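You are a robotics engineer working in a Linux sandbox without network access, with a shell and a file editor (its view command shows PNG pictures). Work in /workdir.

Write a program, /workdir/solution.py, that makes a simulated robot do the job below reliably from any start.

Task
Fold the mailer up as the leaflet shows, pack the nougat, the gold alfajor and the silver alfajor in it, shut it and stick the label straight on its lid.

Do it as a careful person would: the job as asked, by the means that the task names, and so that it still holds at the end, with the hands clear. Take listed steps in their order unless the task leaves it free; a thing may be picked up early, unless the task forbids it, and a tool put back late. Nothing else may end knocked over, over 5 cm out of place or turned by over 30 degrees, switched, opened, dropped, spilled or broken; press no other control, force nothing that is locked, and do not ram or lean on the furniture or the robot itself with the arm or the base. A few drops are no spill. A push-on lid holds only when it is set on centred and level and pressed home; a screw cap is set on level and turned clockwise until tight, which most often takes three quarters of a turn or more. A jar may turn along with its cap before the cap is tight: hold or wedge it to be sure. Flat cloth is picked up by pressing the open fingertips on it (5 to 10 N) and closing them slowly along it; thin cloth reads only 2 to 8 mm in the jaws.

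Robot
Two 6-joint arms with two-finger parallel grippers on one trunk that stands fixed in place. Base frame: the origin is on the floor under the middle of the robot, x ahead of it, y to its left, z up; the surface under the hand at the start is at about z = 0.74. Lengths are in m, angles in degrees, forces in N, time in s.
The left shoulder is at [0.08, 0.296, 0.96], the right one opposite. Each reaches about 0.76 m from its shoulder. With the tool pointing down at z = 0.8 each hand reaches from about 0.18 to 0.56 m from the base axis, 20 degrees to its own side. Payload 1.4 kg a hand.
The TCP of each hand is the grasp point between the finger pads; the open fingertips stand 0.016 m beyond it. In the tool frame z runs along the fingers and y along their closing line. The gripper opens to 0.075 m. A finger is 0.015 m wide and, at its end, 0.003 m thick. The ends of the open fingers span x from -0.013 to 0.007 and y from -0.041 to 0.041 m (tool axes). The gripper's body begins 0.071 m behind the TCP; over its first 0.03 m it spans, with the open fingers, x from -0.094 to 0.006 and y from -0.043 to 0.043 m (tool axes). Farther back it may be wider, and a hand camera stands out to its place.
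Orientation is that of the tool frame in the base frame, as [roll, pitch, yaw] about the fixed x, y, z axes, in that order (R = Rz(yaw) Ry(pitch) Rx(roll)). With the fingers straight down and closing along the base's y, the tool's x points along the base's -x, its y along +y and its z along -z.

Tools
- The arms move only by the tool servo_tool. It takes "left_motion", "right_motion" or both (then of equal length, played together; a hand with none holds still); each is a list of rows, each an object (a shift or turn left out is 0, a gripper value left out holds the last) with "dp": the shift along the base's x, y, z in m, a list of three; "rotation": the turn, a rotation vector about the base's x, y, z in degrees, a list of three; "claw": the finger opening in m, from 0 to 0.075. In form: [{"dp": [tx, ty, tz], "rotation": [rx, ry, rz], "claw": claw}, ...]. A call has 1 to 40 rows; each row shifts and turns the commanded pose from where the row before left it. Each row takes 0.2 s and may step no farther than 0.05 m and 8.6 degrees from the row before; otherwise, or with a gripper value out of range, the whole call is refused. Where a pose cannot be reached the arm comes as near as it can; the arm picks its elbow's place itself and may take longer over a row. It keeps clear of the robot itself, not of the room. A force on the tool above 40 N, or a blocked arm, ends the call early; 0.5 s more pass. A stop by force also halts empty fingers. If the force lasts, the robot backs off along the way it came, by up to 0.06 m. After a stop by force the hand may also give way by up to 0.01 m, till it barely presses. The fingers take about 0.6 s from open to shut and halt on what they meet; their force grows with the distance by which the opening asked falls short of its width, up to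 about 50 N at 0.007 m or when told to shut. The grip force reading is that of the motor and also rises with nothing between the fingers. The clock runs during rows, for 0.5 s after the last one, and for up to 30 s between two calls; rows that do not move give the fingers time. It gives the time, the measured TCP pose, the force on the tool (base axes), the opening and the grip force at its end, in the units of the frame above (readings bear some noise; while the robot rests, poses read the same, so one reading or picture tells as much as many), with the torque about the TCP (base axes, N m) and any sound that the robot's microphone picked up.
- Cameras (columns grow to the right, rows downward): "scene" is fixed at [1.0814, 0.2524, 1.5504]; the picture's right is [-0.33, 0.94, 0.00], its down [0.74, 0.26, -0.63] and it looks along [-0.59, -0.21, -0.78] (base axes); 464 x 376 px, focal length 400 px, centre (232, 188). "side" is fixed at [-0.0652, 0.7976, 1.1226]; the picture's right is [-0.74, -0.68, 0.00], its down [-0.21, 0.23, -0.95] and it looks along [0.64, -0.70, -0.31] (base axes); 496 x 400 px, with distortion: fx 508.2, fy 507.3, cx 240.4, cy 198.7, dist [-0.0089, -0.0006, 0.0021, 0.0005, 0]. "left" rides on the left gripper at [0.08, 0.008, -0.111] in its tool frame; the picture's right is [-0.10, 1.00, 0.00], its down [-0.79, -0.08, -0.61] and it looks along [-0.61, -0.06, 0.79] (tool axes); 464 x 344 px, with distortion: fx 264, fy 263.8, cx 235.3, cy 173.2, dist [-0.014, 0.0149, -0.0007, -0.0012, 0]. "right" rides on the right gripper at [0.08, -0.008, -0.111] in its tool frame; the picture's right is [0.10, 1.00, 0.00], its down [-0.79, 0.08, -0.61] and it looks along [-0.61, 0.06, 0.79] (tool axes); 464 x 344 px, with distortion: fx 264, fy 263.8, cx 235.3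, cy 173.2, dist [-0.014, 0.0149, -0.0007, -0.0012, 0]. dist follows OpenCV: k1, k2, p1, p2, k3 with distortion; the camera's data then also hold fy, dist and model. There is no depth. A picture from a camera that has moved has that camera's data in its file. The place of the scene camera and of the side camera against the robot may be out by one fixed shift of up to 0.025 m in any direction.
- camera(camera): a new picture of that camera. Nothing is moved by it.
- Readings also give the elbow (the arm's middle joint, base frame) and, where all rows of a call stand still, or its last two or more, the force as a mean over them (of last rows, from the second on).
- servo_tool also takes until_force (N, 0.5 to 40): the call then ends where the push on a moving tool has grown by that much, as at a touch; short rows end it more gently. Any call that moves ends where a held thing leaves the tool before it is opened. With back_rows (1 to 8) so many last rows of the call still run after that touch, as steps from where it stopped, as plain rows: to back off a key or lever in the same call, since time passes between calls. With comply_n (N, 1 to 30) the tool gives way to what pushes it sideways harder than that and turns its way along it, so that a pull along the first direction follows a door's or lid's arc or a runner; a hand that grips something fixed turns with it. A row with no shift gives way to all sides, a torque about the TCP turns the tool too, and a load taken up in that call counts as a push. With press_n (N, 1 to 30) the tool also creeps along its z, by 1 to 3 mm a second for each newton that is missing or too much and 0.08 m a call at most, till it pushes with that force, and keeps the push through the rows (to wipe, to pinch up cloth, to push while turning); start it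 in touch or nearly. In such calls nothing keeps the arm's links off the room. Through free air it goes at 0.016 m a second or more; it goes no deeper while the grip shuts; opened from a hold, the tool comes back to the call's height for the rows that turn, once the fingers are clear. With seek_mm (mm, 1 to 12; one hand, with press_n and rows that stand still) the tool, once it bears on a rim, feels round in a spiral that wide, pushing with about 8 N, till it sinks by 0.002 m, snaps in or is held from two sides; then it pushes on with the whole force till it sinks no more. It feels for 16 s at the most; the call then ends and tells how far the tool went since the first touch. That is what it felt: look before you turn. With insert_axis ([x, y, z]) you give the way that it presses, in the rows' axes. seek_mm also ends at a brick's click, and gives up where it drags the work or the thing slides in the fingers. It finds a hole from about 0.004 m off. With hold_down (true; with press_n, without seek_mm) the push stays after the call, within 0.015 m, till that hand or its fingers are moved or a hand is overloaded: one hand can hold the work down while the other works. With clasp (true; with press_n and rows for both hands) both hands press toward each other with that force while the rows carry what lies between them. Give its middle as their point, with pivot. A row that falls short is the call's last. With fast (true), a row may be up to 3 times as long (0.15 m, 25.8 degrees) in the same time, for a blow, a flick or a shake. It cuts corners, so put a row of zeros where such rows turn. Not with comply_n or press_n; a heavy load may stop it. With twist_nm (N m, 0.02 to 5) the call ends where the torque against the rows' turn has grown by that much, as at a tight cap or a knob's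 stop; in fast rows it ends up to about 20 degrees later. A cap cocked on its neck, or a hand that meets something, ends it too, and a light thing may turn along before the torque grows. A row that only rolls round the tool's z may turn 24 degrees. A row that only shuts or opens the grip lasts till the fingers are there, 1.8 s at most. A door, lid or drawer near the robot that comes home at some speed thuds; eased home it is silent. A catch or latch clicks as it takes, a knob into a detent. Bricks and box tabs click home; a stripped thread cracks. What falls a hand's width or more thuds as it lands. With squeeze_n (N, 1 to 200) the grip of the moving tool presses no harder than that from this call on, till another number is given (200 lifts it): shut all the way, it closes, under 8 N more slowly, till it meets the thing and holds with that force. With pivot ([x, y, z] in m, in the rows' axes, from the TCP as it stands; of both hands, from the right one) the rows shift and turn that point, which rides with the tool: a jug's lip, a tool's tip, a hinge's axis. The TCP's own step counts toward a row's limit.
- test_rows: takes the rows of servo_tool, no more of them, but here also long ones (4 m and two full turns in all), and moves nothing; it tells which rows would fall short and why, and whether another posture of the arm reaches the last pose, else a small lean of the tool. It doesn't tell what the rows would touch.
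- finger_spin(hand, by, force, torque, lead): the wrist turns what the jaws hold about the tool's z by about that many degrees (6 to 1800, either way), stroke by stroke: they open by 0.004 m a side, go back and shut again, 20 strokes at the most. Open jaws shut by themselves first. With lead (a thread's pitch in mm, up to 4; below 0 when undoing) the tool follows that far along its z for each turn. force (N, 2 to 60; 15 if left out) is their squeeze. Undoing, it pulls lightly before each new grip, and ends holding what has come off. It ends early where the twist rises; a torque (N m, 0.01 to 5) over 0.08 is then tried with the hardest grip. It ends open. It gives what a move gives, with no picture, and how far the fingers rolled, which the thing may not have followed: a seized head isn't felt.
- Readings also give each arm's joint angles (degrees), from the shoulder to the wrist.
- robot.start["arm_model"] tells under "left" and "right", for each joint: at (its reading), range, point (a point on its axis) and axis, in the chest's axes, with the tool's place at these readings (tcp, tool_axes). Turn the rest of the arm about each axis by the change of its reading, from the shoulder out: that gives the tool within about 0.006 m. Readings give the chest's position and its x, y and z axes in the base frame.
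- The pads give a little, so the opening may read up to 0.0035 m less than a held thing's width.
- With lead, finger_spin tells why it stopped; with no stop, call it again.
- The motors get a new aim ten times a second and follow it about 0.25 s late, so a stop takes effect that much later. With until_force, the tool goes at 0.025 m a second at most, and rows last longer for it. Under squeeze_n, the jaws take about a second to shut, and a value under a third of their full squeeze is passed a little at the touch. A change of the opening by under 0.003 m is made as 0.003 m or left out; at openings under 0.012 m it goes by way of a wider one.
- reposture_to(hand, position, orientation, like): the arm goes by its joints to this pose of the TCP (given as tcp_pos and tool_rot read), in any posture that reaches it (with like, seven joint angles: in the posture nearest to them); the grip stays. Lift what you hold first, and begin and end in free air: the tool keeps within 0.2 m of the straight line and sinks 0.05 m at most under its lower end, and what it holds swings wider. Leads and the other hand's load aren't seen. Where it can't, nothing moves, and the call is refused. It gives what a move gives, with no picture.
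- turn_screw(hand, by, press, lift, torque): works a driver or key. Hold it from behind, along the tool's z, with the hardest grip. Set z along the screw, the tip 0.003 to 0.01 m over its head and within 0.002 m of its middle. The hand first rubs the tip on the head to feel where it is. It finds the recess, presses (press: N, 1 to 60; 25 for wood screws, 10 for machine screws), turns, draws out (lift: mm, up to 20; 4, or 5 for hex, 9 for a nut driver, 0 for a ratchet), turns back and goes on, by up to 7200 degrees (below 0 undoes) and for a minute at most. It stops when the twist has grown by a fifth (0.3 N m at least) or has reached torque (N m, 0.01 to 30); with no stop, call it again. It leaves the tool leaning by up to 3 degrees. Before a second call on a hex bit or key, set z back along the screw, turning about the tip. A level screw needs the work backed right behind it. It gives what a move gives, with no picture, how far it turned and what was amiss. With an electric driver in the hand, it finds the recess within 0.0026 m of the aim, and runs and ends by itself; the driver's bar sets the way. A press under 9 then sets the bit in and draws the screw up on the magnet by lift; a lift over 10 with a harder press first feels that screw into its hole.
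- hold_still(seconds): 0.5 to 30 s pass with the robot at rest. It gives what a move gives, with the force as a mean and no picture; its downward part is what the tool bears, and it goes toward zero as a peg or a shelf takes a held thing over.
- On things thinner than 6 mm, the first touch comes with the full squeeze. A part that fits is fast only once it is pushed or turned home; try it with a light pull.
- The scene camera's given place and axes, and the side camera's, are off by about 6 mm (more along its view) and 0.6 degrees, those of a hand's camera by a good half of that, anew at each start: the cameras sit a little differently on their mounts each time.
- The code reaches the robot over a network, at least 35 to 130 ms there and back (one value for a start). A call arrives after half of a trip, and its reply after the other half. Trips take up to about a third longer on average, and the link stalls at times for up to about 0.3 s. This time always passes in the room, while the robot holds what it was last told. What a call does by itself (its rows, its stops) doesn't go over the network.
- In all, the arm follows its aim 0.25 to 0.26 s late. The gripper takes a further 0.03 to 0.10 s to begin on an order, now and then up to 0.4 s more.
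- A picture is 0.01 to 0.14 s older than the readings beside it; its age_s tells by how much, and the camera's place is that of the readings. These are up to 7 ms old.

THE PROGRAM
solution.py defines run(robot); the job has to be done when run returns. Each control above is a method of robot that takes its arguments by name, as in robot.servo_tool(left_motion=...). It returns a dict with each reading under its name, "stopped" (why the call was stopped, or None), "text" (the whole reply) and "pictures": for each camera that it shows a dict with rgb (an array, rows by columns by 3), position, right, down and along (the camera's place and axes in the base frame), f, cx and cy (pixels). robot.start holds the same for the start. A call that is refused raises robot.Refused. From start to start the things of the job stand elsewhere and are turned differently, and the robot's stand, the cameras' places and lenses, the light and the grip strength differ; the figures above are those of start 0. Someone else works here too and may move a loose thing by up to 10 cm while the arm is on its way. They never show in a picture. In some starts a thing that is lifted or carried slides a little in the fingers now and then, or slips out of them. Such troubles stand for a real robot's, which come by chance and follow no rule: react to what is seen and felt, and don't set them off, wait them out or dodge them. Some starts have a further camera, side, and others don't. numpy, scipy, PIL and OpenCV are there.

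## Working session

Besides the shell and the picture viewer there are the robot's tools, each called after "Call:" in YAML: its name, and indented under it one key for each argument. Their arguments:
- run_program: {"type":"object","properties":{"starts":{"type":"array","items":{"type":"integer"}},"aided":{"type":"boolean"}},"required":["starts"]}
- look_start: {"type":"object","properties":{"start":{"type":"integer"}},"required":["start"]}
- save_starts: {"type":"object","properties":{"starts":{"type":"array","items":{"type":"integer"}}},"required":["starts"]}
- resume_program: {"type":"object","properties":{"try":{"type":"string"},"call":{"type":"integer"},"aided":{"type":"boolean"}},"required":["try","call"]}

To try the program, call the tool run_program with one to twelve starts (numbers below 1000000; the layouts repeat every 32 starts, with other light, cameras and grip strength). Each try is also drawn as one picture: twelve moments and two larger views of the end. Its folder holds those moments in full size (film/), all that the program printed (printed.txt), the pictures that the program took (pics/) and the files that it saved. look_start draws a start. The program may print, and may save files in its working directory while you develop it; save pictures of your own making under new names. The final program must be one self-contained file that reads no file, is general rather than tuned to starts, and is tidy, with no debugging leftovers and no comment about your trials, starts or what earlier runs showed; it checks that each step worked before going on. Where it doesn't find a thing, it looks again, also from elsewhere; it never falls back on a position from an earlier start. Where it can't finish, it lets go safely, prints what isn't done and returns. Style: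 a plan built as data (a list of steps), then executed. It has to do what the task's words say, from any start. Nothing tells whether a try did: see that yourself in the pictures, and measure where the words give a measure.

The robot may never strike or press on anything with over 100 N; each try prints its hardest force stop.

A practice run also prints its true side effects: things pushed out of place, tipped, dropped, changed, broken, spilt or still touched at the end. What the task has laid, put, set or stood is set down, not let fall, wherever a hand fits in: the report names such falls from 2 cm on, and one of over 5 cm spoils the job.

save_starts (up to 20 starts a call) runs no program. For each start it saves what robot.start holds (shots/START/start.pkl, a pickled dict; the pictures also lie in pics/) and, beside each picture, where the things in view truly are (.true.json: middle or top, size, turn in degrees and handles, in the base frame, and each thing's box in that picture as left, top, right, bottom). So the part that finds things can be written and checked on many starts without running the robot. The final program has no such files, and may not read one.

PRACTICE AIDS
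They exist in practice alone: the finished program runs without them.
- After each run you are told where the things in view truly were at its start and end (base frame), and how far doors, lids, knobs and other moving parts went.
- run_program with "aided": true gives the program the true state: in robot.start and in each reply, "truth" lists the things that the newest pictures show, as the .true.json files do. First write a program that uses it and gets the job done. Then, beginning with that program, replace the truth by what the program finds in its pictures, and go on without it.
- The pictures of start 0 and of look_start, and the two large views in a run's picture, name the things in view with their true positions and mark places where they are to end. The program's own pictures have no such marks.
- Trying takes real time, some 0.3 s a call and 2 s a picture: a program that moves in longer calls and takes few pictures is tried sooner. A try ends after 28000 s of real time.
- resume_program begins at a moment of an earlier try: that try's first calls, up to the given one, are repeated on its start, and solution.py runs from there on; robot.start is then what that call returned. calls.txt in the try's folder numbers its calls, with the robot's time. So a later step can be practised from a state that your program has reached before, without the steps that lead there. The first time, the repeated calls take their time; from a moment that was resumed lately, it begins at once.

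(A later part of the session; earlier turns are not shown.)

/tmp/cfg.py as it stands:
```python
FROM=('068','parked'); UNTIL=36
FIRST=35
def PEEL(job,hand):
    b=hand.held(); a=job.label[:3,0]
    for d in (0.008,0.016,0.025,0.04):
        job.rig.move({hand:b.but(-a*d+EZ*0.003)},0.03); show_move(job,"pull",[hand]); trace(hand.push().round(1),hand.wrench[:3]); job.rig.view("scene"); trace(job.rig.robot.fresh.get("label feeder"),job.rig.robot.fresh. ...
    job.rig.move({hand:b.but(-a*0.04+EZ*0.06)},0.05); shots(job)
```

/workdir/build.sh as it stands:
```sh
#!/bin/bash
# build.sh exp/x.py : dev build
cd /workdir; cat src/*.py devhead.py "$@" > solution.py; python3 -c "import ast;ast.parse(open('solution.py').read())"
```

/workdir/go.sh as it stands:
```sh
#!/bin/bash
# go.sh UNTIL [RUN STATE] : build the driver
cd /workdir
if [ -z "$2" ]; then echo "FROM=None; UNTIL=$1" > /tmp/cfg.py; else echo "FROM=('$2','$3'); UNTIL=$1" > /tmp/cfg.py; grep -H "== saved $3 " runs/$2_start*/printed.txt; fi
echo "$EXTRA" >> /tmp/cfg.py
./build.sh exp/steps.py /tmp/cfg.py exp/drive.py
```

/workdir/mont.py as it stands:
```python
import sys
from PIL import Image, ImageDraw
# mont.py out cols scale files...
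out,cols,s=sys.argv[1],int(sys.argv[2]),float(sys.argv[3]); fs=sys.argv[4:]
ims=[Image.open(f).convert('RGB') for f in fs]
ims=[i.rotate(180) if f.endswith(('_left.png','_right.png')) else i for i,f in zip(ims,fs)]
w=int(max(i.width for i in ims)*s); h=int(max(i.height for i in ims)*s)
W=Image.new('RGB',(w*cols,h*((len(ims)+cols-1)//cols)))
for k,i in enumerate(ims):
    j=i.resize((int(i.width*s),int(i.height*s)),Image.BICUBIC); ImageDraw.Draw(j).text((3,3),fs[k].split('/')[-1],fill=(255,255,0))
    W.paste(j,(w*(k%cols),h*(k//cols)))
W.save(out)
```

Call:
resume_program:
  try: "068_start14"
  call: 528
  aided: true

```text
start 14: the program ran to its end; ended at 1166 s after 25 calls; force stops 0; side effects: sb label is still touched; picture: runs/069_start14/film.png
truly, at the start (base frame, m): mailer middle [0.456, 0.097, 0.741], turned -85.0 degrees; nougat middle [0.643, 0.29, 0.748], turned -30.0 degrees; mailer inside top [0.46, 0.097, 0.743], turned -85.0 degrees; gold alfajor middle [0.465, -0.243, 0.749], turned -52.0 degrees; silver alfajor middle [0.514, -0.333, 0.749], turned 104.0 degrees; label middle [0.549, -0.16, 0.815], turned -93.0 degrees; mailer front wall middle [0.366, 0.089, 0.741], turned to -0.0 degrees (shut 90.0, open 0.0); mailer left front ear middle [0.358, 0.193, 0.741], turned to -0.0 degrees (shut 90.0, open 0.0); mailer right inner wall middle [0.473, -0.102, 0.741], turned to 0.0 degrees (shut 90.0, open 0.0); mailer left outer wall middle [0.445, 0.216, 0.741], turned to -0.0 degrees (shut 90.0, open 0.0); mailer right front ear middle [0.376, -0.015, 0.741], turned to -0.0 degrees (shut 90.0, open 0.0); mailer right wall top middle [0.469, -0.063, 0.741], turned to 0.0 degrees (shut 90.0, open 0.0); mailer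 left wall top middle [0.442, 0.256, 0.741], turned to 0.0 degrees (shut 90.0, open 0.0); mailer right outer wall middle [0.466, -0.023, 0.741], turned to -0.0 degrees (shut 90.0, open 0.0); mailer left inner wall middle [0.439, 0.295, 0.741], turned to 0.0 degrees (shut 90.0, open 0.0); label feeder middle [0.59, -0.163, 0.777], turned -93.0 degrees
truly, at the end (base frame, m): label middle [0.505, -0.158, 0.87], turned -92.0 degrees; mailer right wall top middle [0.447, -0.092, 0.815], turned to 88.6 degrees (shut 90.0, open 0.0); mailer right outer wall middle [0.447, -0.095, 0.778], turned to 89.6 degrees (shut 90.0, open 0.0); mailer right lid wing middle [0.448, -0.084, 0.785], turned to 89.2 degrees (shut 90.0, open 0.0); mailer right inner wall middle [0.446, -0.088, 0.779], turned to 90.8 degrees (shut 90.0, open 0.0); label feeder middle [0.59, -0.163, 0.777], turned -93.0 degrees; mailer lid middle [0.439, -0.012, 0.812], turned to 91.5 degrees (shut 90.0, open 0.0); mailer back wall middle [0.491, -0.006, 0.778], turned to 91.0 degrees (shut 90.0, open 0.0); mailer front wall middle [0.384, -0.018, 0.778], turned to 89.3 degrees (shut 90.0, open 0.0); mailer left wall top middle [0.43, 0.068, 0.814], turned to 94.8 degrees (shut 90.0, open 0.0); mailer left lid wing middle [0.433, 0.061, 0.785], turned to 88.2 degrees (shut 90.0, open 0.0); mailer left inner wall middle [0.43, 0.065, 0.778], turned to 85.5 degrees (shut 90.0, open 0.0); mailer left outer wall middle [0.43, 0.071, 0.778], turned to 89.7 degrees (shut 90.0, open 0.0); leaflet middle [0.777, -0.209, 0.873], turned -90.0 degrees
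truly, parts that move: mailer front wall turns from 90 (shut) to 0 (open) degrees: -0 at the start, -0 to 89.3 on the way, 89.3 at the end; mailer left front ear turns from 90 (shut) to 0 (open) degrees: -0 at the start, -0 to -0 on the way, -0 at the end; mailer right inner wall turns from 90 (shut) to 0 (open) degrees: 0 at the start, 0 to 90.8 on the way, 90.8 at the end; mailer left outer wall turns from 90 (shut) to 0 (open) degrees: -0 at the start, -0 to 89.7 on the way, 89.7 at the end; mailer right front ear turns from 90 (shut) to 0 (open) degrees: -0 at the start, -0 to 89.5 on the way, 89.5 at the end; mailer right wall top turns from 90 (shut) to 0 (open) degrees: 0 at the start, 0 to 88.6 on the way, 88.6 at the end; mailer left wall top turns from 90 (shut) to 0 (open) degrees: 0 at the start, 0 to 94.8 on the way, 94.8 at the end; mailer right outer wall turns from 90 (shut) to 0 (open) degrees: -0 at the start, -0 to 89.6 on the way, 89.6 at the end
PLAN Peel label ['right', 1, 0] cost 0.83 worst 0.17 1 aim=51.1 dip=10.4 v=-0.00778 slope=20.9 heading=15.5 pitch=11 roll=-11.2 call 528
  look [(0, 0), (277, 307), (31, 40)]  lid 93/92 flap 85/? Lt 88/95 Li 90/86 Llidw 87/88 Rlidw 85/?
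  around  r off[-1 -1 1] F[ 0.7 0.7 -0.3] Li86 Llidw88 Lt95 lid92 labe[0.549, -0.16, 0.815]
  shut    r off[ 0 -1 0] F[0.2 0.2 0.4] Li86 Llidw88 Lt95 lid92 labe[0.55, -0.16, 0.818]
   label {'centre': [0.55, -0.16, 0.818], 'size': [0.055, 0.085, 0.0], 'yaw': -93.0, 'tilt': 0, 'foot_top_z': [0.815, 0.822]} [0.0716, 0.0003]
== saved gripped call 540 sim 1158 real 25 {'servo_tool': [5, 11, 0, 1158], 'camera': [7, 5, 7, 0]}
  pull    r off[1 0 1] F[-0.4 -0.2 0.6] Llidw88 Lt95 lid92 labe[0.542, -0.159, 0.821]
[-0.4 -0.2  0.6] [ 6.8  0.4 -7.3]
{'name': 'label feeder', 'centre': [0.59, -0.163, 0.777], 'size': [0.12, 0.118, 0.075], 'yaw': -93.0, 'tilt': 0, 'foot_top_z': [0.74, 0.815]} {'name': 'label', 'centre': [0.542, -0.159, 0.821], 'size': [0.055, 0.085, 0.0], 'yaw': -93.0, 'tilt': 8, 'foot_top_z': [0.815, 0.827]}
  pull    r off[-1 1 0] F[-0.2 -0.4 0.1] Llidw88 Lt95 lid92 labe[0.531, -0.157, 0.82]
[-0.1 -0.4  0.1] [ 2.6 -1.4  4.7]
{'name': 'label feeder', 'centre': [0.59, -0.163, 0.777], 'size': [0.12, 0.118, 0.075], 'yaw': -93.0, 'tilt': 0, 'foot_top_z': [0.74, 0.815]} {'name': 'label', 'centre': [0.531, -0.157, 0.82], 'size': [0.055, 0.085, 0.0], 'yaw': -92.0, 'tilt': 7, 'foot_top_z': [0.814, 0.825]}
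  pull    r off[-1 1 1] F[ 0.2 -0.2 0.8] Llidw88 Lt95 lid92 labe[0.523, -0.156, 0.821]
[ 0.2 -0.1  0.8] [ 4.8  1.3 -6.9]
{'name': 'label feeder', 'centre': [0.59, -0.163, 0.777], 'size': [0.12, 0.118, 0.075], 'yaw': -93.0, 'tilt': 0, 'foot_top_z': [0.74, 0.815]} {'name': 'label', 'centre': [0.523, -0.156, 0.821], 'size': [0.055, 0.085, 0.0], 'yaw': -92.0, 'tilt': 8, 'foot_top_z': [0.815, 0.826]}
  pull    r off[-1 1 2] F[ 0.6 -0.1 0.6] Llidw88 Lt95 lid92 labe[0.507, -0.155, 0.82]
[ 0.6 -0.   0.6] [ 5.   0.9 -7.4]
{'name': 'label feeder', 'centre': [0.59, -0.163, 0.777], 'size': [0.12, 0.118, 0.075], 'yaw': -93.0, 'tilt': 0, 'foot_top_z': [0.74, 0.815]} {'name': 'label', 'centre': [0.507, -0.155, 0.82], 'size': [0.055, 0.085, 0.0], 'yaw': -92.0, 'tilt': 8, 'foot_top_z': [0.814, 0.827]}
   label {'centre': [0.505, -0.158, 0.87], 'size': [0.055, 0.085, 0.0], 'yaw': -92.0, 'tilt': 16, 'foot_top_z': [0.857, 0.883]} [0.0716, 0.0003]
== saved 36 call 553 sim 1166 real 42 {'servo_tool': [10, 23, 0, 1166], 'camera': [15, 11, 15, 0]}
```

```bash
cd /workdir; EXTRA='' ./go.sh 37 069 36; cat /tmp/l1.txt | cut -c1-150 | tail -n +11
```

```text
runs/069_start14/printed.txt:== saved 36 call 553 sim 1166 real 42 {'servo_tool': [10, 23, 0, 1166], 'camera': [15, 11, 15, 0]}
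10 [ 0.415 -0.386] 14 PLAN Peel label ['right', 1, 0] cost 1.46 worst 0.69 8 aim=15.9 dip=9.4 v=-0.0104 slope=19.2 heading=-8.49 pitch=9.27 roll=-10.9
11 [ 0.423 -0.317] 9 PLAN Peel label ['right', 1, 0] cost 1.11 worst 0.40 1 aim=18.5 dip=14.8 v=-0.00368 slope=19.7 heading=-15.5 pitch=9.82 roll=-10.
12 [ 0.475 -0.126] 12 PLAN Peel label ['right', 1, 0] cost 2.34 worst 0.57 1 aim=27.3 dip=19.9 v=0.00263 slope=22 heading=-10.7 pitch=13.2 roll=-6.16 
13 [ 0.508 -0.173] 18 PLAN Peel label ['right', 1, 0] cost 1.16 worst 0.27 1 aim=20.8 dip=16.5 v=-0.00128 slope=20.3 heading=-0.288 pitch=12.6 roll=-1
14 [ 0.549 -0.16 ] -3 PLAN Peel label ['right', 1, 0] cost 1.53 worst 0.20 1 aim=22.8 dip=20 v=0.00383 slope=21 heading=-7.96 pitch=6.27 roll=-13.6 ca
15 [ 0.499 -0.353] 19 PLAN Peel label ['right', 1, 0] cost 0.79 worst 0.22 1 aim=19.5 dip=10.8 v=-0.00296 slope=20.3 heading=-5.85 pitch=17.7 roll=-9.
16 [ 0.495 -0.312] -23 PLAN Peel label ['right', -1, 0] cost 0.44 worst 0.15 2 aim=-19.6 dip=11.2 v=0.007 slope=16.2 heading=14.7 pitch=14.8 roll=-1.1
17 [ 0.468 -0.305] -20 PLAN Peel label ['right', -1, 0] cost 1.27 worst 0.64 2 aim=-18.9 dip=11 v=0.00382 slope=15.7 heading=-42.8 pitch=31 roll=-33.5
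18 [ 0.53  -0.087] -10 PLAN Peel label ['left', 1, 0] cost 3.38 worst 1.11 8 aim=25.4 dip=15 v=-0.015 slope=13.8 heading=61 pitch=17.8 roll=22.3 call 
  key start ['left'] [(0.0, 0), (0.0, 0), (1.11, 3)] ['l:right outer']
19 [ 0.414 -0.235] 1 PLAN Peel label ['left', -1, 0] cost 1.66 worst 0.79 8 aim=-25.4 dip=13.8 v=-0.00218 slope=21.9 heading=11.2 pitch=4.48 roll=6.39
20 [ 0.591 -0.221] 10 PLAN Peel label ['right', 1, 0] cost 0.84 worst 0.24 1 aim=19.2 dip=12.5 v=-0.00177 slope=19.9 heading=-14.3 pitch=14.2 roll=-11
21 [ 0.495 -0.212] -8 PLAN Peel label ['right', -1, 0] cost 1.78 worst 0.45 2 aim=4.18 dip=20 v=0.00751 slope=18.4 heading=35.3 pitch=4.98 roll=-7.2 c
22 [ 0.453 -0.353] 1 PLAN Peel label ['right', 1, 0] cost 1.05 worst 0.11 1 aim=24.3 dip=13.9 v=0.000711 slope=22 heading=2.07 pitch=9.43 roll=-21.4 c
23 [ 0.36  -0.267] 19 PLAN Peel label ['right', 1, 180] cost 11.13 worst 1.17 8 aim=-89.2 dip=10 v=-0.015 slope=22 heading=-18.1 pitch=45 roll=-1.96 c
  key start ['right'] [(0.22, 5), (1.17, 0), (0.82, 54)] ['r:trunk']
24 [ 0.476 -0.239] -17 PLAN Peel label ['right', -1, 0] cost 0.84 worst 0.28 2 aim=-5.55 dip=12.7 v=-0.00791 slope=18.6 heading=39.5 pitch=2.43 roll=-
25 [ 0.536 -0.152] 1 PLAN Peel label ['right', 1, 0] cost 1.69 worst 0.32 1 aim=21.9 dip=20 v=0.011 slope=20.7 heading=-13.5 pitch=8.32 roll=-13 call 
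26 [ 0.413 -0.413] 8 PLAN Peel label ['right', 1, 0] cost 1.89 worst 0.67 8 aim=14.9 dip=14.1 v=-0.0107 slope=19.4 heading=-136 pitch=34.6 roll=21.4 c
27 [ 0.478 -0.348] 19 PLAN Peel label ['right', 1, 0] cost 0.76 worst 0.23 1 aim=18.6 dip=11 v=0.00593 slope=19 heading=-14 pitch=13 roll=-15.6 call 0
28 [ 0.414 -0.252] -10 PLAN Peel label ['right', -1, 0] cost 1.15 worst 0.70 5 aim=-14.5 dip=13.7 v=0.00199 slope=16.7 heading=23.9 pitch=4.7 roll=-7.
29 [ 0.435 -0.279] 24 PLAN Peel label ['right', 1, 0] cost 0.75 worst 0.26 1 aim=18.2 dip=10.3 v=-0.00126 slope=19.6 heading=-2.9 pitch=16.3 roll=-15.
30 [ 0.563 -0.32 ] -17 PLAN Peel label ['right', 1, 0] cost 1.76 worst 0.30 1 aim=23.5 dip=18.9 v=-0.00145 slope=21.7 heading=-140 pitch=29 roll=28.6 
31 [ 0.533 -0.27 ] 0 PLAN Peel label ['right', 1, 0] cost 1.33 worst 0.19 1 aim=22.5 dip=18.3 v=-0.00251 slope=21.3 heading=-10.4 pitch=7.64 roll=-14.
```

Call:
resume_program:
  try: "069_start14"
  call: 553
  aided: true

```text
start 14: the program ran to its end; ended at 1192 s after 36 calls; force stops 0; side effects: none; picture: runs/070_start14/film.png
truly, at the start (base frame, m): mailer middle [0.456, 0.097, 0.741], turned -85.0 degrees; nougat middle [0.643, 0.29, 0.748], turned -30.0 degrees; mailer inside top [0.46, 0.097, 0.743], turned -85.0 degrees; gold alfajor middle [0.465, -0.243, 0.749], turned -52.0 degrees; silver alfajor middle [0.514, -0.333, 0.749], turned 104.0 degrees; label middle [0.549, -0.16, 0.815], turned -93.0 degrees; mailer front wall middle [0.366, 0.089, 0.741], turned to -0.0 degrees (shut 90.0, open 0.0); mailer left front ear middle [0.358, 0.193, 0.741], turned to -0.0 degrees (shut 90.0, open 0.0); mailer right inner wall middle [0.473, -0.102, 0.741], turned to 0.0 degrees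 (shut 90.0, open 0.0); mailer left outer wall middle [0.445, 0.216, 0.741], turned to -0.0 degrees (shut 90.0, open 0.0); mailer right front ear middle [0.376, -0.015, 0.741], turned to -0.0 degrees (shut 90.0, open 0.0); mailer right wall top middle [0.469, -0.063, 0.741], turned to 0.0 degrees (shut 90.0, open 0.0); mailer left wall top middle [0.442, 0.256, 0.741], turned to 0.0 degrees (shut 90.0, open 0.0); mailer right outer wall middle [0.466, -0.023, 0.741], turned to -0.0 degrees (shut 90.0, open 0.0); mailer left inner wall middle [0.439, 0.295, 0.741], turned to 0.0 degrees (shut 90.0, open 0.0); label feeder middle [0.59, -0.163, 0.777], turned -93.0 degrees
truly, at the end (base frame, m): mailer middle [0.438, -0.012, 0.741], turned -84.0 degrees; label middle [0.44, -0.035, 0.814], turned -85.0 degrees; mailer lid middle [0.439, -0.012, 0.812], turned to 91.5 degrees (shut 90.0, open 0.0); mailer right wall top middle [0.447, -0.092, 0.815], turned to 88.6 degrees (shut 90.0, open 0.0); mailer right front ear middle [0.417, -0.095, 0.777], turned to 89.5 degrees (shut 90.0, open 0.0); mailer right lid wing middle [0.448, -0.084, 0.785], turned to 89.2 degrees (shut 90.0, open 0.0); mailer back wall middle [0.491, -0.006, 0.778], turned to 91.0 degrees (shut 90.0, open 0.0); mailer right inner wall middle [0.446, -0.088, 0.779], turned to 90.9 degrees (shut 90.0, open 0.0); mailer right outer wall middle [0.447, -0.095, 0.778], turned to 89.6 degrees (shut 90.0, open 0.0); mailer front wall middle [0.384, -0.018, 0.778], turned to 89.3 degrees (shut 90.0, open 0.0); mailer tuck flap middle [0.387, -0.017, 0.777], turned to 88.1 degrees (shut 90.0, open 0.0); mailer left wall top middle [0.43, 0.068, 0.814], turned to 94.8 degrees (shut 90.0, open 0.0); mailer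 left lid wing middle [0.433, 0.061, 0.785], turned to 88.3 degrees (shut 90.0, open 0.0); mailer left inner wall middle [0.43, 0.065, 0.778], turned to 85.5 degrees (shut 90.0, open 0.0); mailer left outer wall middle [0.43, 0.071, 0.778], turned to 89.7 degrees (shut 90.0, open 0.0); label feeder middle [0.59, -0.163, 0.777], turned -93.0 degrees
truly, parts that move: mailer front wall turns from 90 (shut) to 0 (open) degrees: -0 at the start, -0 to 89.3 on the way, 89.3 at the end; mailer left front ear turns from 90 (shut) to 0 (open) degrees: -0 at the start, -0 to -0 on the way, -0 at the end; mailer right inner wall turns from 90 (shut) to 0 (open) degrees: 0 at the start, 0 to 90.9 on the way, 90.9 at the end; mailer left outer wall turns from 90 (shut) to 0 (open) degrees: -0 at the start, -0 to 89.7 on the way, 89.7 at the end; mailer right front ear turns from 90 (shut) to 0 (open) degrees: -0 at the start, -0 to 89.5 on the way, 89.5 at the end; mailer right wall top turns from 90 (shut) to 0 (open) degrees: 0 at the start, 0 to 88.6 on the way, 88.6 at the end; mailer left wall top turns from 90 (shut) to 0 (open) degrees: 0 at the start, 0 to 94.8 on the way, 94.8 at the end; mailer right outer wall turns from 90 (shut) to 0 (open) degrees: -0 at the start, -0 to 89.6 on the way, 89.6 at the end
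PLAN Stick label ['right', 0] cost 0.75 worst 0.15 1 slope=20.9 heading=13.8 pitch=11.3 roll=-6.89 call 553
  look [(251, 327), (107, 141), (192, 248)] err 1.2 -1.1 -0.6 lid 92/92 flap 85/88 Lt 88/95 Li 90/86 Llidw 87/88 Rt 86/89 Rlidw 85/89
   label {'centre': [0.443, -0.032, 0.854], 'size': [0.055, 0.085, 0.0], 'yaw': -83.0, 'tilt': 28, 'foot_top_z': [0.835, 0.873]} [0.0, 0.0003]
  near    r off[-1 0 0] F[-0.2 -0.3 0.1] l off[-3 1 -3] F[ 0.  0.2 -0. ] Li86 Llidw88 Lt95 lid92 Rlidw89 flap88 labe[0.444, -0.033, 0.839] M[0.438, -0.012, 0.741] 6
  lay     r off[0 0 1] F[-0.4 -0.5 0.3] Li86 Llidw88 Lt95 lid92 Rlidw89 flap88 labe[0.445, -0.033, 0.832] M[0.438, -0.012, 0.741] 6
   label {'centre': [0.445, -0.033, 0.832], 'size': [0.055, 0.085, 0.0], 'yaw': -84.0, 'tilt': 23, 'foot_top_z': [0.816, 0.848]} [0.0, 0.0003]
  press   l off[-4 1 1] F[ 1. -0.2 -6.6] Li86 Llidw88 Lt95 lid92 Rlidw89 flap88 labe[0.445, -0.034, 0.83] M[0.438, -0.012, 0.741] 6
   label {'centre': [0.445, -0.034, 0.83], 'size': [0.055, 0.085, 0.0], 'yaw': -85.0, 'tilt': 48, 'foot_top_z': [0.814, 0.846]} [0.0, 0.0003]
  loose   r off[0 1 3] F[-0.2 -0.6 0.4] Li86 Llidw88 Lt95 lid92 Rlidw89 flap88 labe[0.447, -0.034, 0.834] M[0.438, -0.012, 0.741] 6
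   label {'centre': [0.448, -0.034, 0.834], 'size': [0.055, 0.085, 0.0], 'yaw': -85.0, 'tilt': 41, 'foot_top_z': [0.814, 0.855]} [0.0, 0.0079]
  out     r off[-1 1 0] F[-0.1 -0.4 0.1] Li86 Llidw88 Lt95 lid92 Rlidw89 flap88 labe[0.44, -0.035, 0.819] M[0.438, -0.012, 0.741] 6
   label {'centre': [0.44, -0.035, 0.819], 'size': [0.055, 0.085, 0.0], 'yaw': -85.0, 'tilt': 10, 'foot_top_z': [0.814, 0.824]} [0.0, 0.0079]
  leave   l off[ 3 -1 7] F[-0.2 -0.3 -2.4] Li86 Llidw88 Lt95 lid92 Rlidw89 flap88 labe[0.44, -0.035, 0.814] M[0.438, -0.012, 0.741] 6
   label {'centre': [0.44, -0.035, 0.814], 'size': [0.055, 0.085, 0.0], 'yaw': -85.0, 'tilt': 3, 'foot_top_z': [0.812, 0.816]} [0.0, 0.0079]
== saved 37 call 589 sim 1191 real 109 {'servo_tool': [8, 41, 0, 1190], 'camera': [27, 23, 27, 0], 'hold_still': [1, 4, 0, 2]}
```

```bash
cd /workdir; P=runs/070_start14/pics; ls $P/*.png | tr '\n' ' ' | sed "s#$P/##g"; L=($(ls $P/*left.png)); S=($(ls $P/*side.png)); python3 mont.py /tmp/m.png 4 0.95 ${L[@]: -6} ${S[@]: -6}
```

```text
628_right.png 631_scene.png 632_left.png 633_right.png 634_scene.png 635_side.png 636_left.png 637_right.png 640_scene.png 641_side.png 642_left.png 643_right.png 646_scene.png 647_side.png 648_left.png 649_right.png 651_scene.png 652_side.png 653_left.png 654_right.png 656_scene.png 657_side.png 658_left.png 659_right.png 661_scene.png 662_side.png 663_left.png 664_right.png 
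```

View /tmp/m.png

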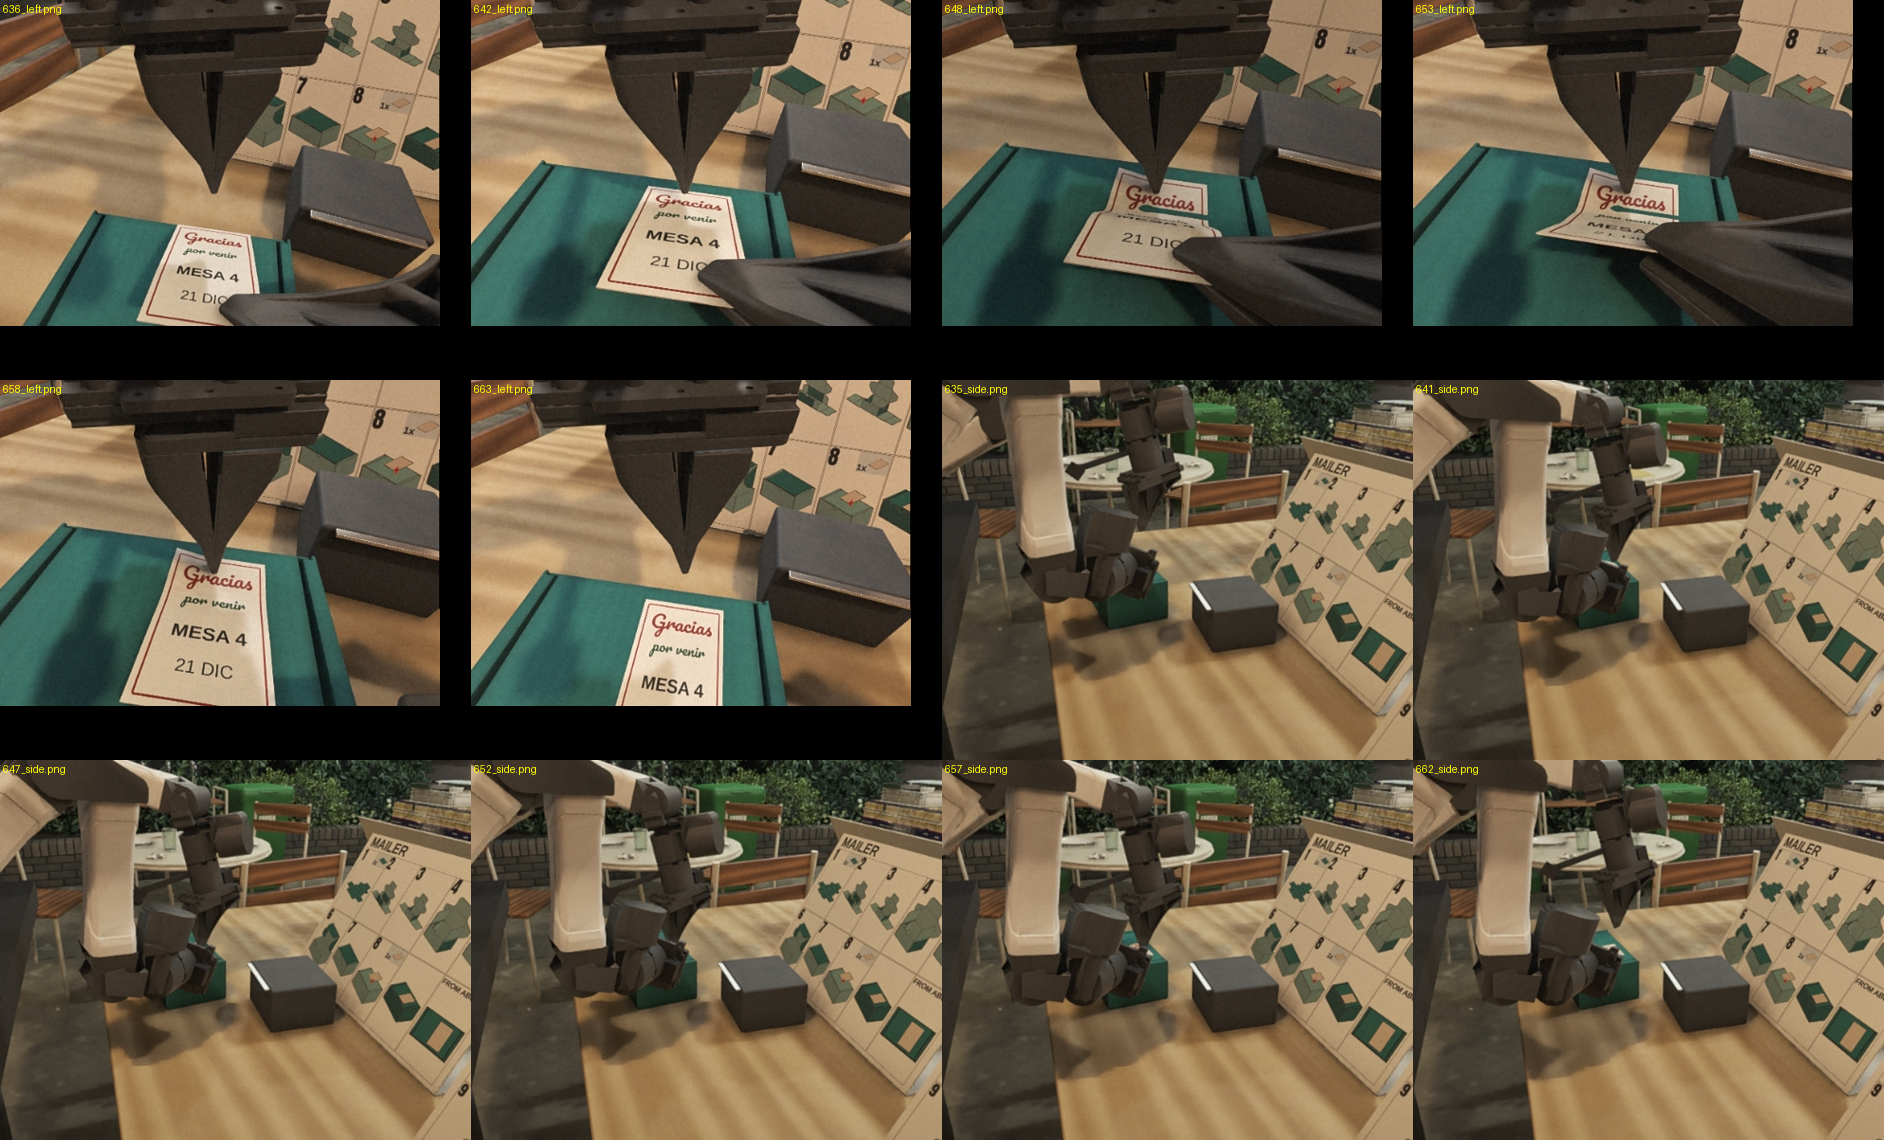

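```bash
cd /workdir; cat src/c_vision.py
```

```text
# ---------------------------------------------------------------- pictures

def box_corners(xs, ys, zs):
    return [(x, y, z) for x in xs for y in ys for z in zs]


# A finger's cross sections in the tool frame: z, least x, greatest x, thickness.
FINGER_SECTIONS = [(0.016, -0.007, 0.007, 0.003), (-0.011, -0.028, 0.007, 0.007), (-0.045, -0.056, 0.008, 0.020),
                   (-0.064, -0.098, 0.008, 0.024), (-0.080, -0.098, 0.008, 0.024)]


def gripper_pieces(opening):
    """Convex pieces of a gripper in its tool frame; the last two are the camera and its boom."""
    pieces = []
    for s in (1, -1):
        rings = [box_corners((back, front), (s * opening / 2, s * (opening / 2 + thick)), (z,))
                 for z, back, front, thick in FINGER_SECTIONS]
        pieces += [a + b for a, b in zip(rings, rings[1:])]
    pieces.append(box_corners((-0.096, 0.007), (-0.043, 0.043), (-0.071, -0.098)))
    pieces.append(box_corners((-0.096, -0.014), (-0.030, 0.030), (-0.098, -0.200)))
    pieces.append(box_corners((-0.014, 0.085), (-0.013, 0.013), (-0.118, -0.138)))
    pieces.append(box_corners((0.078, 0.112), (-0.022, 0.022), (-0.102, -0.136)))
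    return [np.array(p) for p in pieces]


def sample(image, xy):
    """Bilinear samples of an image at an array (rows, columns, 2) of pixel places."""
    return cv2.remap(image, xy.astype(np.float32), None, cv2.INTER_LINEAR, borderMode=cv2.BORDER_REPLICATE)


class View:
    """A picture with the camera's pose, how uncertain that pose is, and what the robot hides in it."""

    def __init__(self, picture):
        self.rgb = picture["rgb"].astype(np.float32)
        self.height, self.width = self.rgb.shape[:2]
        self.focal = vec(picture["f"], picture.get("fy", picture["f"]))
        self.centre = vec(picture["cx"], picture["cy"])
        self.dist = np.array(picture.get("dist", np.zeros(5)), float)
        u, _, vt = np.linalg.svd(np.array([picture["right"], picture["down"], picture["along"]]).T)
        self.given = pose(picture["position"], u @ vt)
        self.expect(self.given, np.diag([0.015] * 3 + [0.012] * 3) ** 2)
        smooth = cv2.GaussianBlur(self.rgb, (0, 0), 0.7)
        self.green = np.log((smooth[..., 1] + 8) / (smooth[..., 0] + 8))
        self.card_green = 0.53
        self.hidden = np.zeros((self.height, self.width), np.uint8)

    def expect(self, camera, covariance):
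        self.prior, self.pose, self.covariance = camera, camera.copy(), covariance

    @property
    def teal(self):
        """About 1 on the card, 0 on grey things and below 0 on wood."""
        return 1 + (self.green - np.float32(self.card_green)) / np.float32(0.5)

    def project(self, points):
        """Pixel places and depths."""
        local = (np.atleast_2d(points) - self.pose[:3, 3]) @ self.pose[:3, :3]
        depth = local[:, 2]
        x, y = np.clip(local[:, :2] / np.maximum(depth, 1e-3)[:, None], -3, 3).T
        k1, k2, p1, p2, k3 = self.dist
        r2 = np.minimum(x * x + y * y, 2.0)
        radial = 1 + r2 * (k1 + r2 * (k2 + r2 * k3))
        bent = np.c_[x * radial + 2 * p1 * x * y + p2 * (r2 + 2 * x * x), y * radial + p1 * (r2 + 2 * y * y) + 2 * p2 * x * y]
        return bent * self.focal + self.centre, depth

    def rays(self, pixels):
        """Directions in the base frame, of depth 1."""
        matrix = np.array([[self.focal[0], 0, self.centre[0]], [0, self.focal[1], self.centre[1]], [0, 0, 1]])
        flat = cv2.undistortPoints(np.asarray(pixels, float).reshape(-1, 1, 2), matrix, self.dist).reshape(-1, 2)
        return np.c_[flat, np.ones(len(flat))] @ self.pose[:3, :3].T

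    def on_level(self, pixels, z):
        rays = self.rays(pixels)
        return self.pose[:3, 3] + rays * ((z - self.pose[2, 3]) / rays[:, 2])[:, None]

    def within(self, pixels, border=0):
        return (pixels >= border).all(-1) & (pixels <= vec(self.width, self.height) - 1 - border).all(-1)

    def hide(self, corners, margin):
        """Marks what a convex body covers."""
        pixels, depth = self.project(corners)
        if depth.max() < 0.02:
            return
        near = depth > 0.01
        hull = cv2.convexHull(np.round(pixels[near]).astype(np.int32))
        cv2.fillConvexPoly(self.hidden, hull, 1)
        cv2.polylines(self.hidden, [hull], True, 1, int(np.clip(2 * margin * self.focal[0] / depth[near].mean(), 1, 80)))

    def steepness(self, points, normals):
        """How fast a pixel moves along its normal when the point moves."""
        local = (points - self.pose[:3, 3]) @ self.pose[:3, :3]
        n = normals * self.focal
        inner = np.c_[n, -(n * local[:, :2]).sum(1) / local[:, 2]] / local[:, 2:]
        return inner @ self.pose[:3, :3].T


def outline_in(view, poses):
    """The part of the mailer's silhouette that the view should show: panel, point, pixel and its outward normal."""
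    turned = poses[EDGE_OWNER, :3, :3]
    points = np.einsum("nij,nj->ni", turned, EDGE_POINT) + poses[EDGE_OWNER, :3, 3]
    outward, face = np.einsum("nij,nj->ni", turned, EDGE_NORMAL), turned[:, :, 2]
    eye = view.pose[:3, 3]
    sight = points - eye
    across = np.cross(np.cross(face, outward), sight)
    across *= (np.sign((across * outward).sum(1)) / (np.linalg.norm(across, axis=1) + 1e-12))[:, None]
    points = points + face * (np.sign((across * face).sum(1)) * CARD / 2)[:, None]
    pixels, depth = view.project(points)
    keep = view.within(pixels, 4) & (depth > 0.03)
    owner, points, pixels, depth, across, outward, face = (
        a[keep] for a in (EDGE_OWNER, points, pixels, depth, across, outward, face))
    pixel_size = (depth / view.focal[0])[:, None]
    along = view.project(points + np.cross(face, outward) * 1e-3)[0] - pixels
    normals = np.c_[-along[:, 1], along[:, 0]]
    length = np.linalg.norm(along, axis=1)
    normals /= (length + 1e-9)[:, None]
    normals *= np.sign(((view.project(points + across * 1e-3)[0] - pixels) * normals).sum(1))[:, None]
    weight = np.minimum(length * pixel_size[:, 0] / 1e-3, 1) * np.minimum(0.004 / pixel_size[:, 0] / 3, 1)
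    count = len(points)
    met = cast(poses, eye, np.vstack([points + across * pixel_size * k for k in (0.7, 3.0)]))[0]
    free = (met[:count] < 0) & (met[count:] < 0) & (weight > 0.05)
    return tuple(a[free] for a in (owner, points, pixels, normals, weight))


def find_rims(view, pixels, normals, reach):
    """How far along each normal the card really ends, and where such an end was found."""
    steps = np.arange(-reach - 3, reach + 3.01, 0.5)
    places = pixels[:, None] + steps[None, :, None] * normals[:, None]
    teal = sample(view.teal, places)
    unseen = (sample(view.hidden, places) > 0) | ~view.within(places)
    n = len(steps) - 12
    part = lambda a, k: a[:, 6 + k:6 + k + n]
    ends = (part(teal, 0) > 0.3) & (part(teal, 1) <= 0.3) & (part(teal, 5) < 0.25)
    ends &= np.maximum(part(teal, -3), part(teal, -6)) > 0.55
    ends &= ~(part(unseen, -4) | part(unseen, 0) | part(unseen, 5))
    distance = np.where(ends, np.abs(steps[6:6 + n]), np.inf)
    rows, best = np.arange(len(pixels)), distance.argmin(1)
    found = np.isfinite(distance[rows, best])
    window = best[:, None] + np.arange(13)
    colours = sample(view.rgb, places[rows[:, None], window])
    inside, outside = colours[:, 1], colours[:, 12]
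    change = outside - inside
    share = ((colours - inside[:, None]) * change[:, None]).sum(2) / ((change * change).sum(1)[:, None] + 1)
    last = 11 - np.argmax(share[:, 11::-1] < 0.5, axis=1)
    a, b = share[rows, last], share[rows, last + 1]
    offset = steps[best + last] + 0.5 * np.clip((0.5 - a) / (b - a + 1e-6), 0, 1)
    seen = ~unseen[:, len(steps) // 2 - 4:len(steps) // 2 + 6].any(1)
    return offset, found, seen


class Fit:
    """Moves a guess of the mailer and the cameras' poses until the outlines agree with the pictures."""

    def __init__(self, views, guess, shift=0.0, turn=0.0, slack=None):
        self.views, self.guess = views, guess
        self.mailer = guess.folded({})
        spread = np.zeros(len(NAMES))
        for name, degrees in (slack or {}).items():
            spread[INDEX[name]] = math.radians(degrees)
        self.spread = np.maximum(np.r_[shift, shift, math.radians(turn), spread[1:]], 1e-6)
        self.size = len(self.spread)
        self.covariance, self.agreement, self.support = None, [], np.zeros(len(NAMES))

    def drift(self):
        """How far the estimate has moved from the guess."""
        moved = gap(self.guess.frame, self.mailer.frame)
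        return np.concatenate([moved[[0, 1, 5]], np.radians(self.mailer.angles - self.guess.angles)[1:]]
                              + [gap(v.prior, v.pose) for v in self.views])

    def step(self, reach):
        poses = self.mailer.poses()
        total = self.size + 6 * len(self.views)
        prior = np.zeros((total, total))
        prior[:self.size, :self.size] = np.diag(self.spread ** -2)
        pivots = np.einsum("nij,nj->ni", poses[:, :3, :3], CREASE_POINT) + poses[:, :3, 3]
        axes = np.einsum("nij,nj->ni", poses[:, :3, :3], CREASE_AXIS)
        blocks, misses, weights = [np.zeros((0, total))], [np.zeros(0)], [np.zeros(0)]
        self.agreement, self.support = [], np.zeros(len(NAMES))
        for k, view in enumerate(self.views):
            own = slice(self.size + 6 * k, self.size + 6 * k + 6)
            prior[own, own] = np.linalg.inv(view.covariance)
            owner, points, pixels, normals, weight = outline_in(view, poses)
            if not len(points):
                self.agreement.append((0, 0))
                continue
            offset, found, seen = find_rims(view, pixels, normals, reach)
            close = found & (np.abs(offset) < 1.5)
            self.agreement.append((int(close.sum()), int((seen | close).sum())))
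            np.add.at(self.support, owner[close], 1)
            owner, points, normals = owner[found], points[found], normals[found]
            g = view.steepness(points, normals)
            rows = np.zeros((len(g), total))
            rows[:, :2] = g[:, :2]
            rows[:, 2] = np.cross(points - self.mailer.frame[:3, 3], g)[:, 2]
            lever = np.cross(axes[None], points[:, None] - pivots[None])
            rows[:, 3:self.size] = ((lever * g[:, None]).sum(2) * CARRIED[owner])[:, 1:]
            rows[:, own] = -np.c_[g, np.cross(points - view.pose[:3, 3], g)]
            blocks.append(rows)
            misses.append(offset[found])
            weights.append(weight[found])
        rows, miss, weight = np.vstack(blocks), np.concatenate(misses), np.concatenate(weights)
        scale, drift, change = max(0.7, reach / 4), self.drift(), np.zeros(total)
        for _ in range(3):
            robust = weight / (1 + ((miss - rows @ change) / scale) ** 2) / (2 * scale) ** 2
            normal = rows.T @ (rows * robust[:, None]) + prior
            change = np.linalg.solve(normal, rows.T @ (robust * miss) - prior @ drift)
        self.covariance = np.linalg.inv(normal)
        self.mailer.frame = nudge(self.mailer.frame, vec(change[0], change[1], 0, 0, 0, change[2]))
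        self.mailer.angles[1:] += np.degrees(change[3:self.size])
        for k, view in enumerate(self.views):
            view.pose = nudge(view.pose, change[self.size + 6 * k:self.size + 6 * k + 6])

    def run(self, reach=24):
        for r in (40, 40, 32, 24, 24, 16, 16, 12, 8, 8, 5, 5, 3, 3, 3):
            if r <= reach:
                self.step(r)
        return self

    def doubt(self, name):
        """Standard deviation of a crease's angle, in degrees."""
        return math.degrees(math.sqrt(self.covariance[2 + INDEX[name], 2 + INDEX[name]]))


def mismatch(views, mailer):
    """The area in m2 in which the views and the mailer's shape disagree on whether there is card."""
    area, poses = 0.0, mailer.poses()
    for view in views:
        drawn = np.zeros((view.height, view.width), np.uint8)
        for panel, outline in zip(poses, OUTLINES):
            pixels, depth = view.project(apply(panel, outline))
            if depth.min() > 0.02:
                cv2.fillPoly(drawn, [np.round(pixels * 4).astype(np.int32)], 1, shift=2)
        teal, seen = view.teal, view.hidden == 0
        wrong = (seen & (drawn > 0) & (teal < 0.15)).sum() + (seen & (drawn == 0) & (teal > 0.6)).sum()
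        area += wrong * (np.linalg.norm(view.pose[:3, 3] - mailer.frame[:3, 3]) / view.focal[0]) ** 2
    return area


FINGER_CONTOUR = np.array([(0.008, 0.0236, -0.055), (0.0066, 0.007, -0.0112), (0.0067, 0.0022, 0.0146),
                           (0.0067, -0.0004, 0.0146), (-0.0068, -0.0003, 0.0146), (-0.056, 0.0018, -0.045)])


def mount_from_fingers(views, nominal, opening):
    """The camera's true pose in the tool frame, from where its own fingers show in these views."""
    points, tangents = [], []
    for s in (1, -1):
        corners = FINGER_CONTOUR * (1, s, 1) + (0, s * opening / 2, 0)
        for a, b, count in zip(corners, corners[1:], (12, 8, 3, 5, 12)):
            points += [a + (b - a) * (k + 0.5) / count for k in range(count)]
            tangents += [unit(b - a)] * count
    points, tangents = np.array(points), np.array(tangents)
    slopes = [[cv2.Sobel(np.log(v.rgb + 8), cv2.CV_32F, *d) for d in ((1, 0), (0, 1))] for v in views]
    lens = copy.copy(views[0])
    spread = vec(0.0022, 0.0022, 0.004, 0.003, 0.003, 0.003)

    def pixels(x, at=points):
        lens.pose = nominal @ pose(x[:3], rot_exp(x[3:]))
        return lens.project(at)[0]

    def contrast(places, normals):
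        return sum(np.sqrt(np.linalg.norm(sample(gx, places) * normals[..., :1] + sample(gy, places) * normals[..., 1:], axis=2))
                   for gx, gy in slopes)

    x = np.zeros(6)
    start = pixels(x)
    along = pixels(x, points + tangents * 1e-4) - start
    normals = np.c_[-along[:, 1], along[:, 0]] / np.linalg.norm(along, axis=1)[:, None]
    shifts = np.stack(np.meshgrid(*[np.arange(-20, 21.0)] * 2), -1).reshape(-1, 2)
    goal = np.vstack([start[part] + shifts[contrast(start[part] + shifts[:, None], normals[None, part]).sum(1).argmax()]
                      for part in (slice(0, 40), slice(40, 80))])
    x = least_squares(lambda x: np.r_[(pixels(x) - goal).ravel() / 4, x / spread], x).x
    for reach in (3, 2, 2):
        steps = np.arange(-reach, reach + 0.01, 0.25)
        now = pixels(x)
        strength = contrast(now[:, None] + steps[None, :, None] * normals[:, None], normals[:, None]) ** 2
        weight = np.maximum(strength - 0.6 * strength.max(1, keepdims=True), 0)
        weight *= np.abs(steps - steps[strength.argmax(1)][:, None]) < 1.6
        goal = now + normals * ((weight * steps).sum(1) / (weight.sum(1) + 1e-9))[:, None]
        x = least_squares(lambda x: np.r_[((pixels(x) - goal) * normals).sum(1) / 0.5, x / spread], x, loss="soft_l1").x
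    return nominal @ pose(x[:3], rot_exp(x[3:]))


def card_colour(view):
    """The greenest colour that covers a good part of the view, which is the card's; None if there is none."""
    red, green, blue = view.rgb.transpose(2, 0, 1)
    likely = (green > 60) & (view.green > 0.33) & (blue < 1.3 * green) & (blue > 0.7 * green) & (view.hidden == 0)
    likely = cv2.erode(likely.astype(np.uint8), np.ones((5, 5), np.uint8)) > 0
    return float(np.percentile(view.green[likely], 55)) if likely.sum() > 800 else None


def find_blank(views, level):
    """A rough frame of the flat blank, by laying its shape over the table as the views show it."""
    cell = 0.005
    xs, ys = np.arange(-0.15, 1.15, cell), np.arange(-0.75, 0.85, cell)
    grid = np.stack(list(np.meshgrid(xs, ys, indexing="ij")) + [np.full((len(xs), len(ys)), level)], -1).reshape(-1, 3)
    votes = np.zeros((len(xs), len(ys)), np.float32)
    for view in views:
        pixels, depth = view.project(grid)
        pixels = pixels.reshape(len(xs), len(ys), 2)
        teal = sample(view.teal, pixels)
        seen = view.within(pixels) & (depth.reshape(teal.shape) > 0.05) & (sample(view.hidden, pixels) == 0)
        votes += seen * ((teal > 0.6) * 1.0 - (teal < -0.1) * 1.0).astype(np.float32)
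    half = 62
    offsets = np.stack(np.meshgrid(*[np.arange(-half, half + 1) * cell] * 2, indexing="ij"), -1)
    best = (-np.inf, None)
    for yaw in range(-180, 180, 3):
        shape = (sample((PANEL_MAP >= 0).astype(np.float32), (offsets @ rot(EZ, yaw)[:2, :2] - MAP_ORIGIN) / MAP_STEP))
        shape = 1.5 * shape - 0.5 * cv2.dilate(shape, np.ones((11, 11), np.uint8))
        _, score, _, (j, i) = cv2.minMaxLoc(cv2.matchTemplate(votes, shape, cv2.TM_CCORR))
        if score > best[0]:
            best = (score, pose((xs[i + half], ys[j + half], level), rot(EZ, yaw)))
    return best[1] if best[0] * cell ** 2 > 0.03 else None
```

```bash
cd /workdir; python3 - <<'E'
import cv2,numpy as np
ims=[]
for s in range(0,32,2):
    im=cv2.imread(f'shots/{s}/pics/000_scene.png'); im=cv2.resize(im,(464,376)); cv2.putText(im,str(s),(3,14),0,0.5,(0,255,255)); ims.append(im)
cv2.imwrite('/tmp/m.png',np.vstack([np.hstack(ims[i:i+4]) for i in range(0,16,4)]))
E
```

```text
(no output)
```

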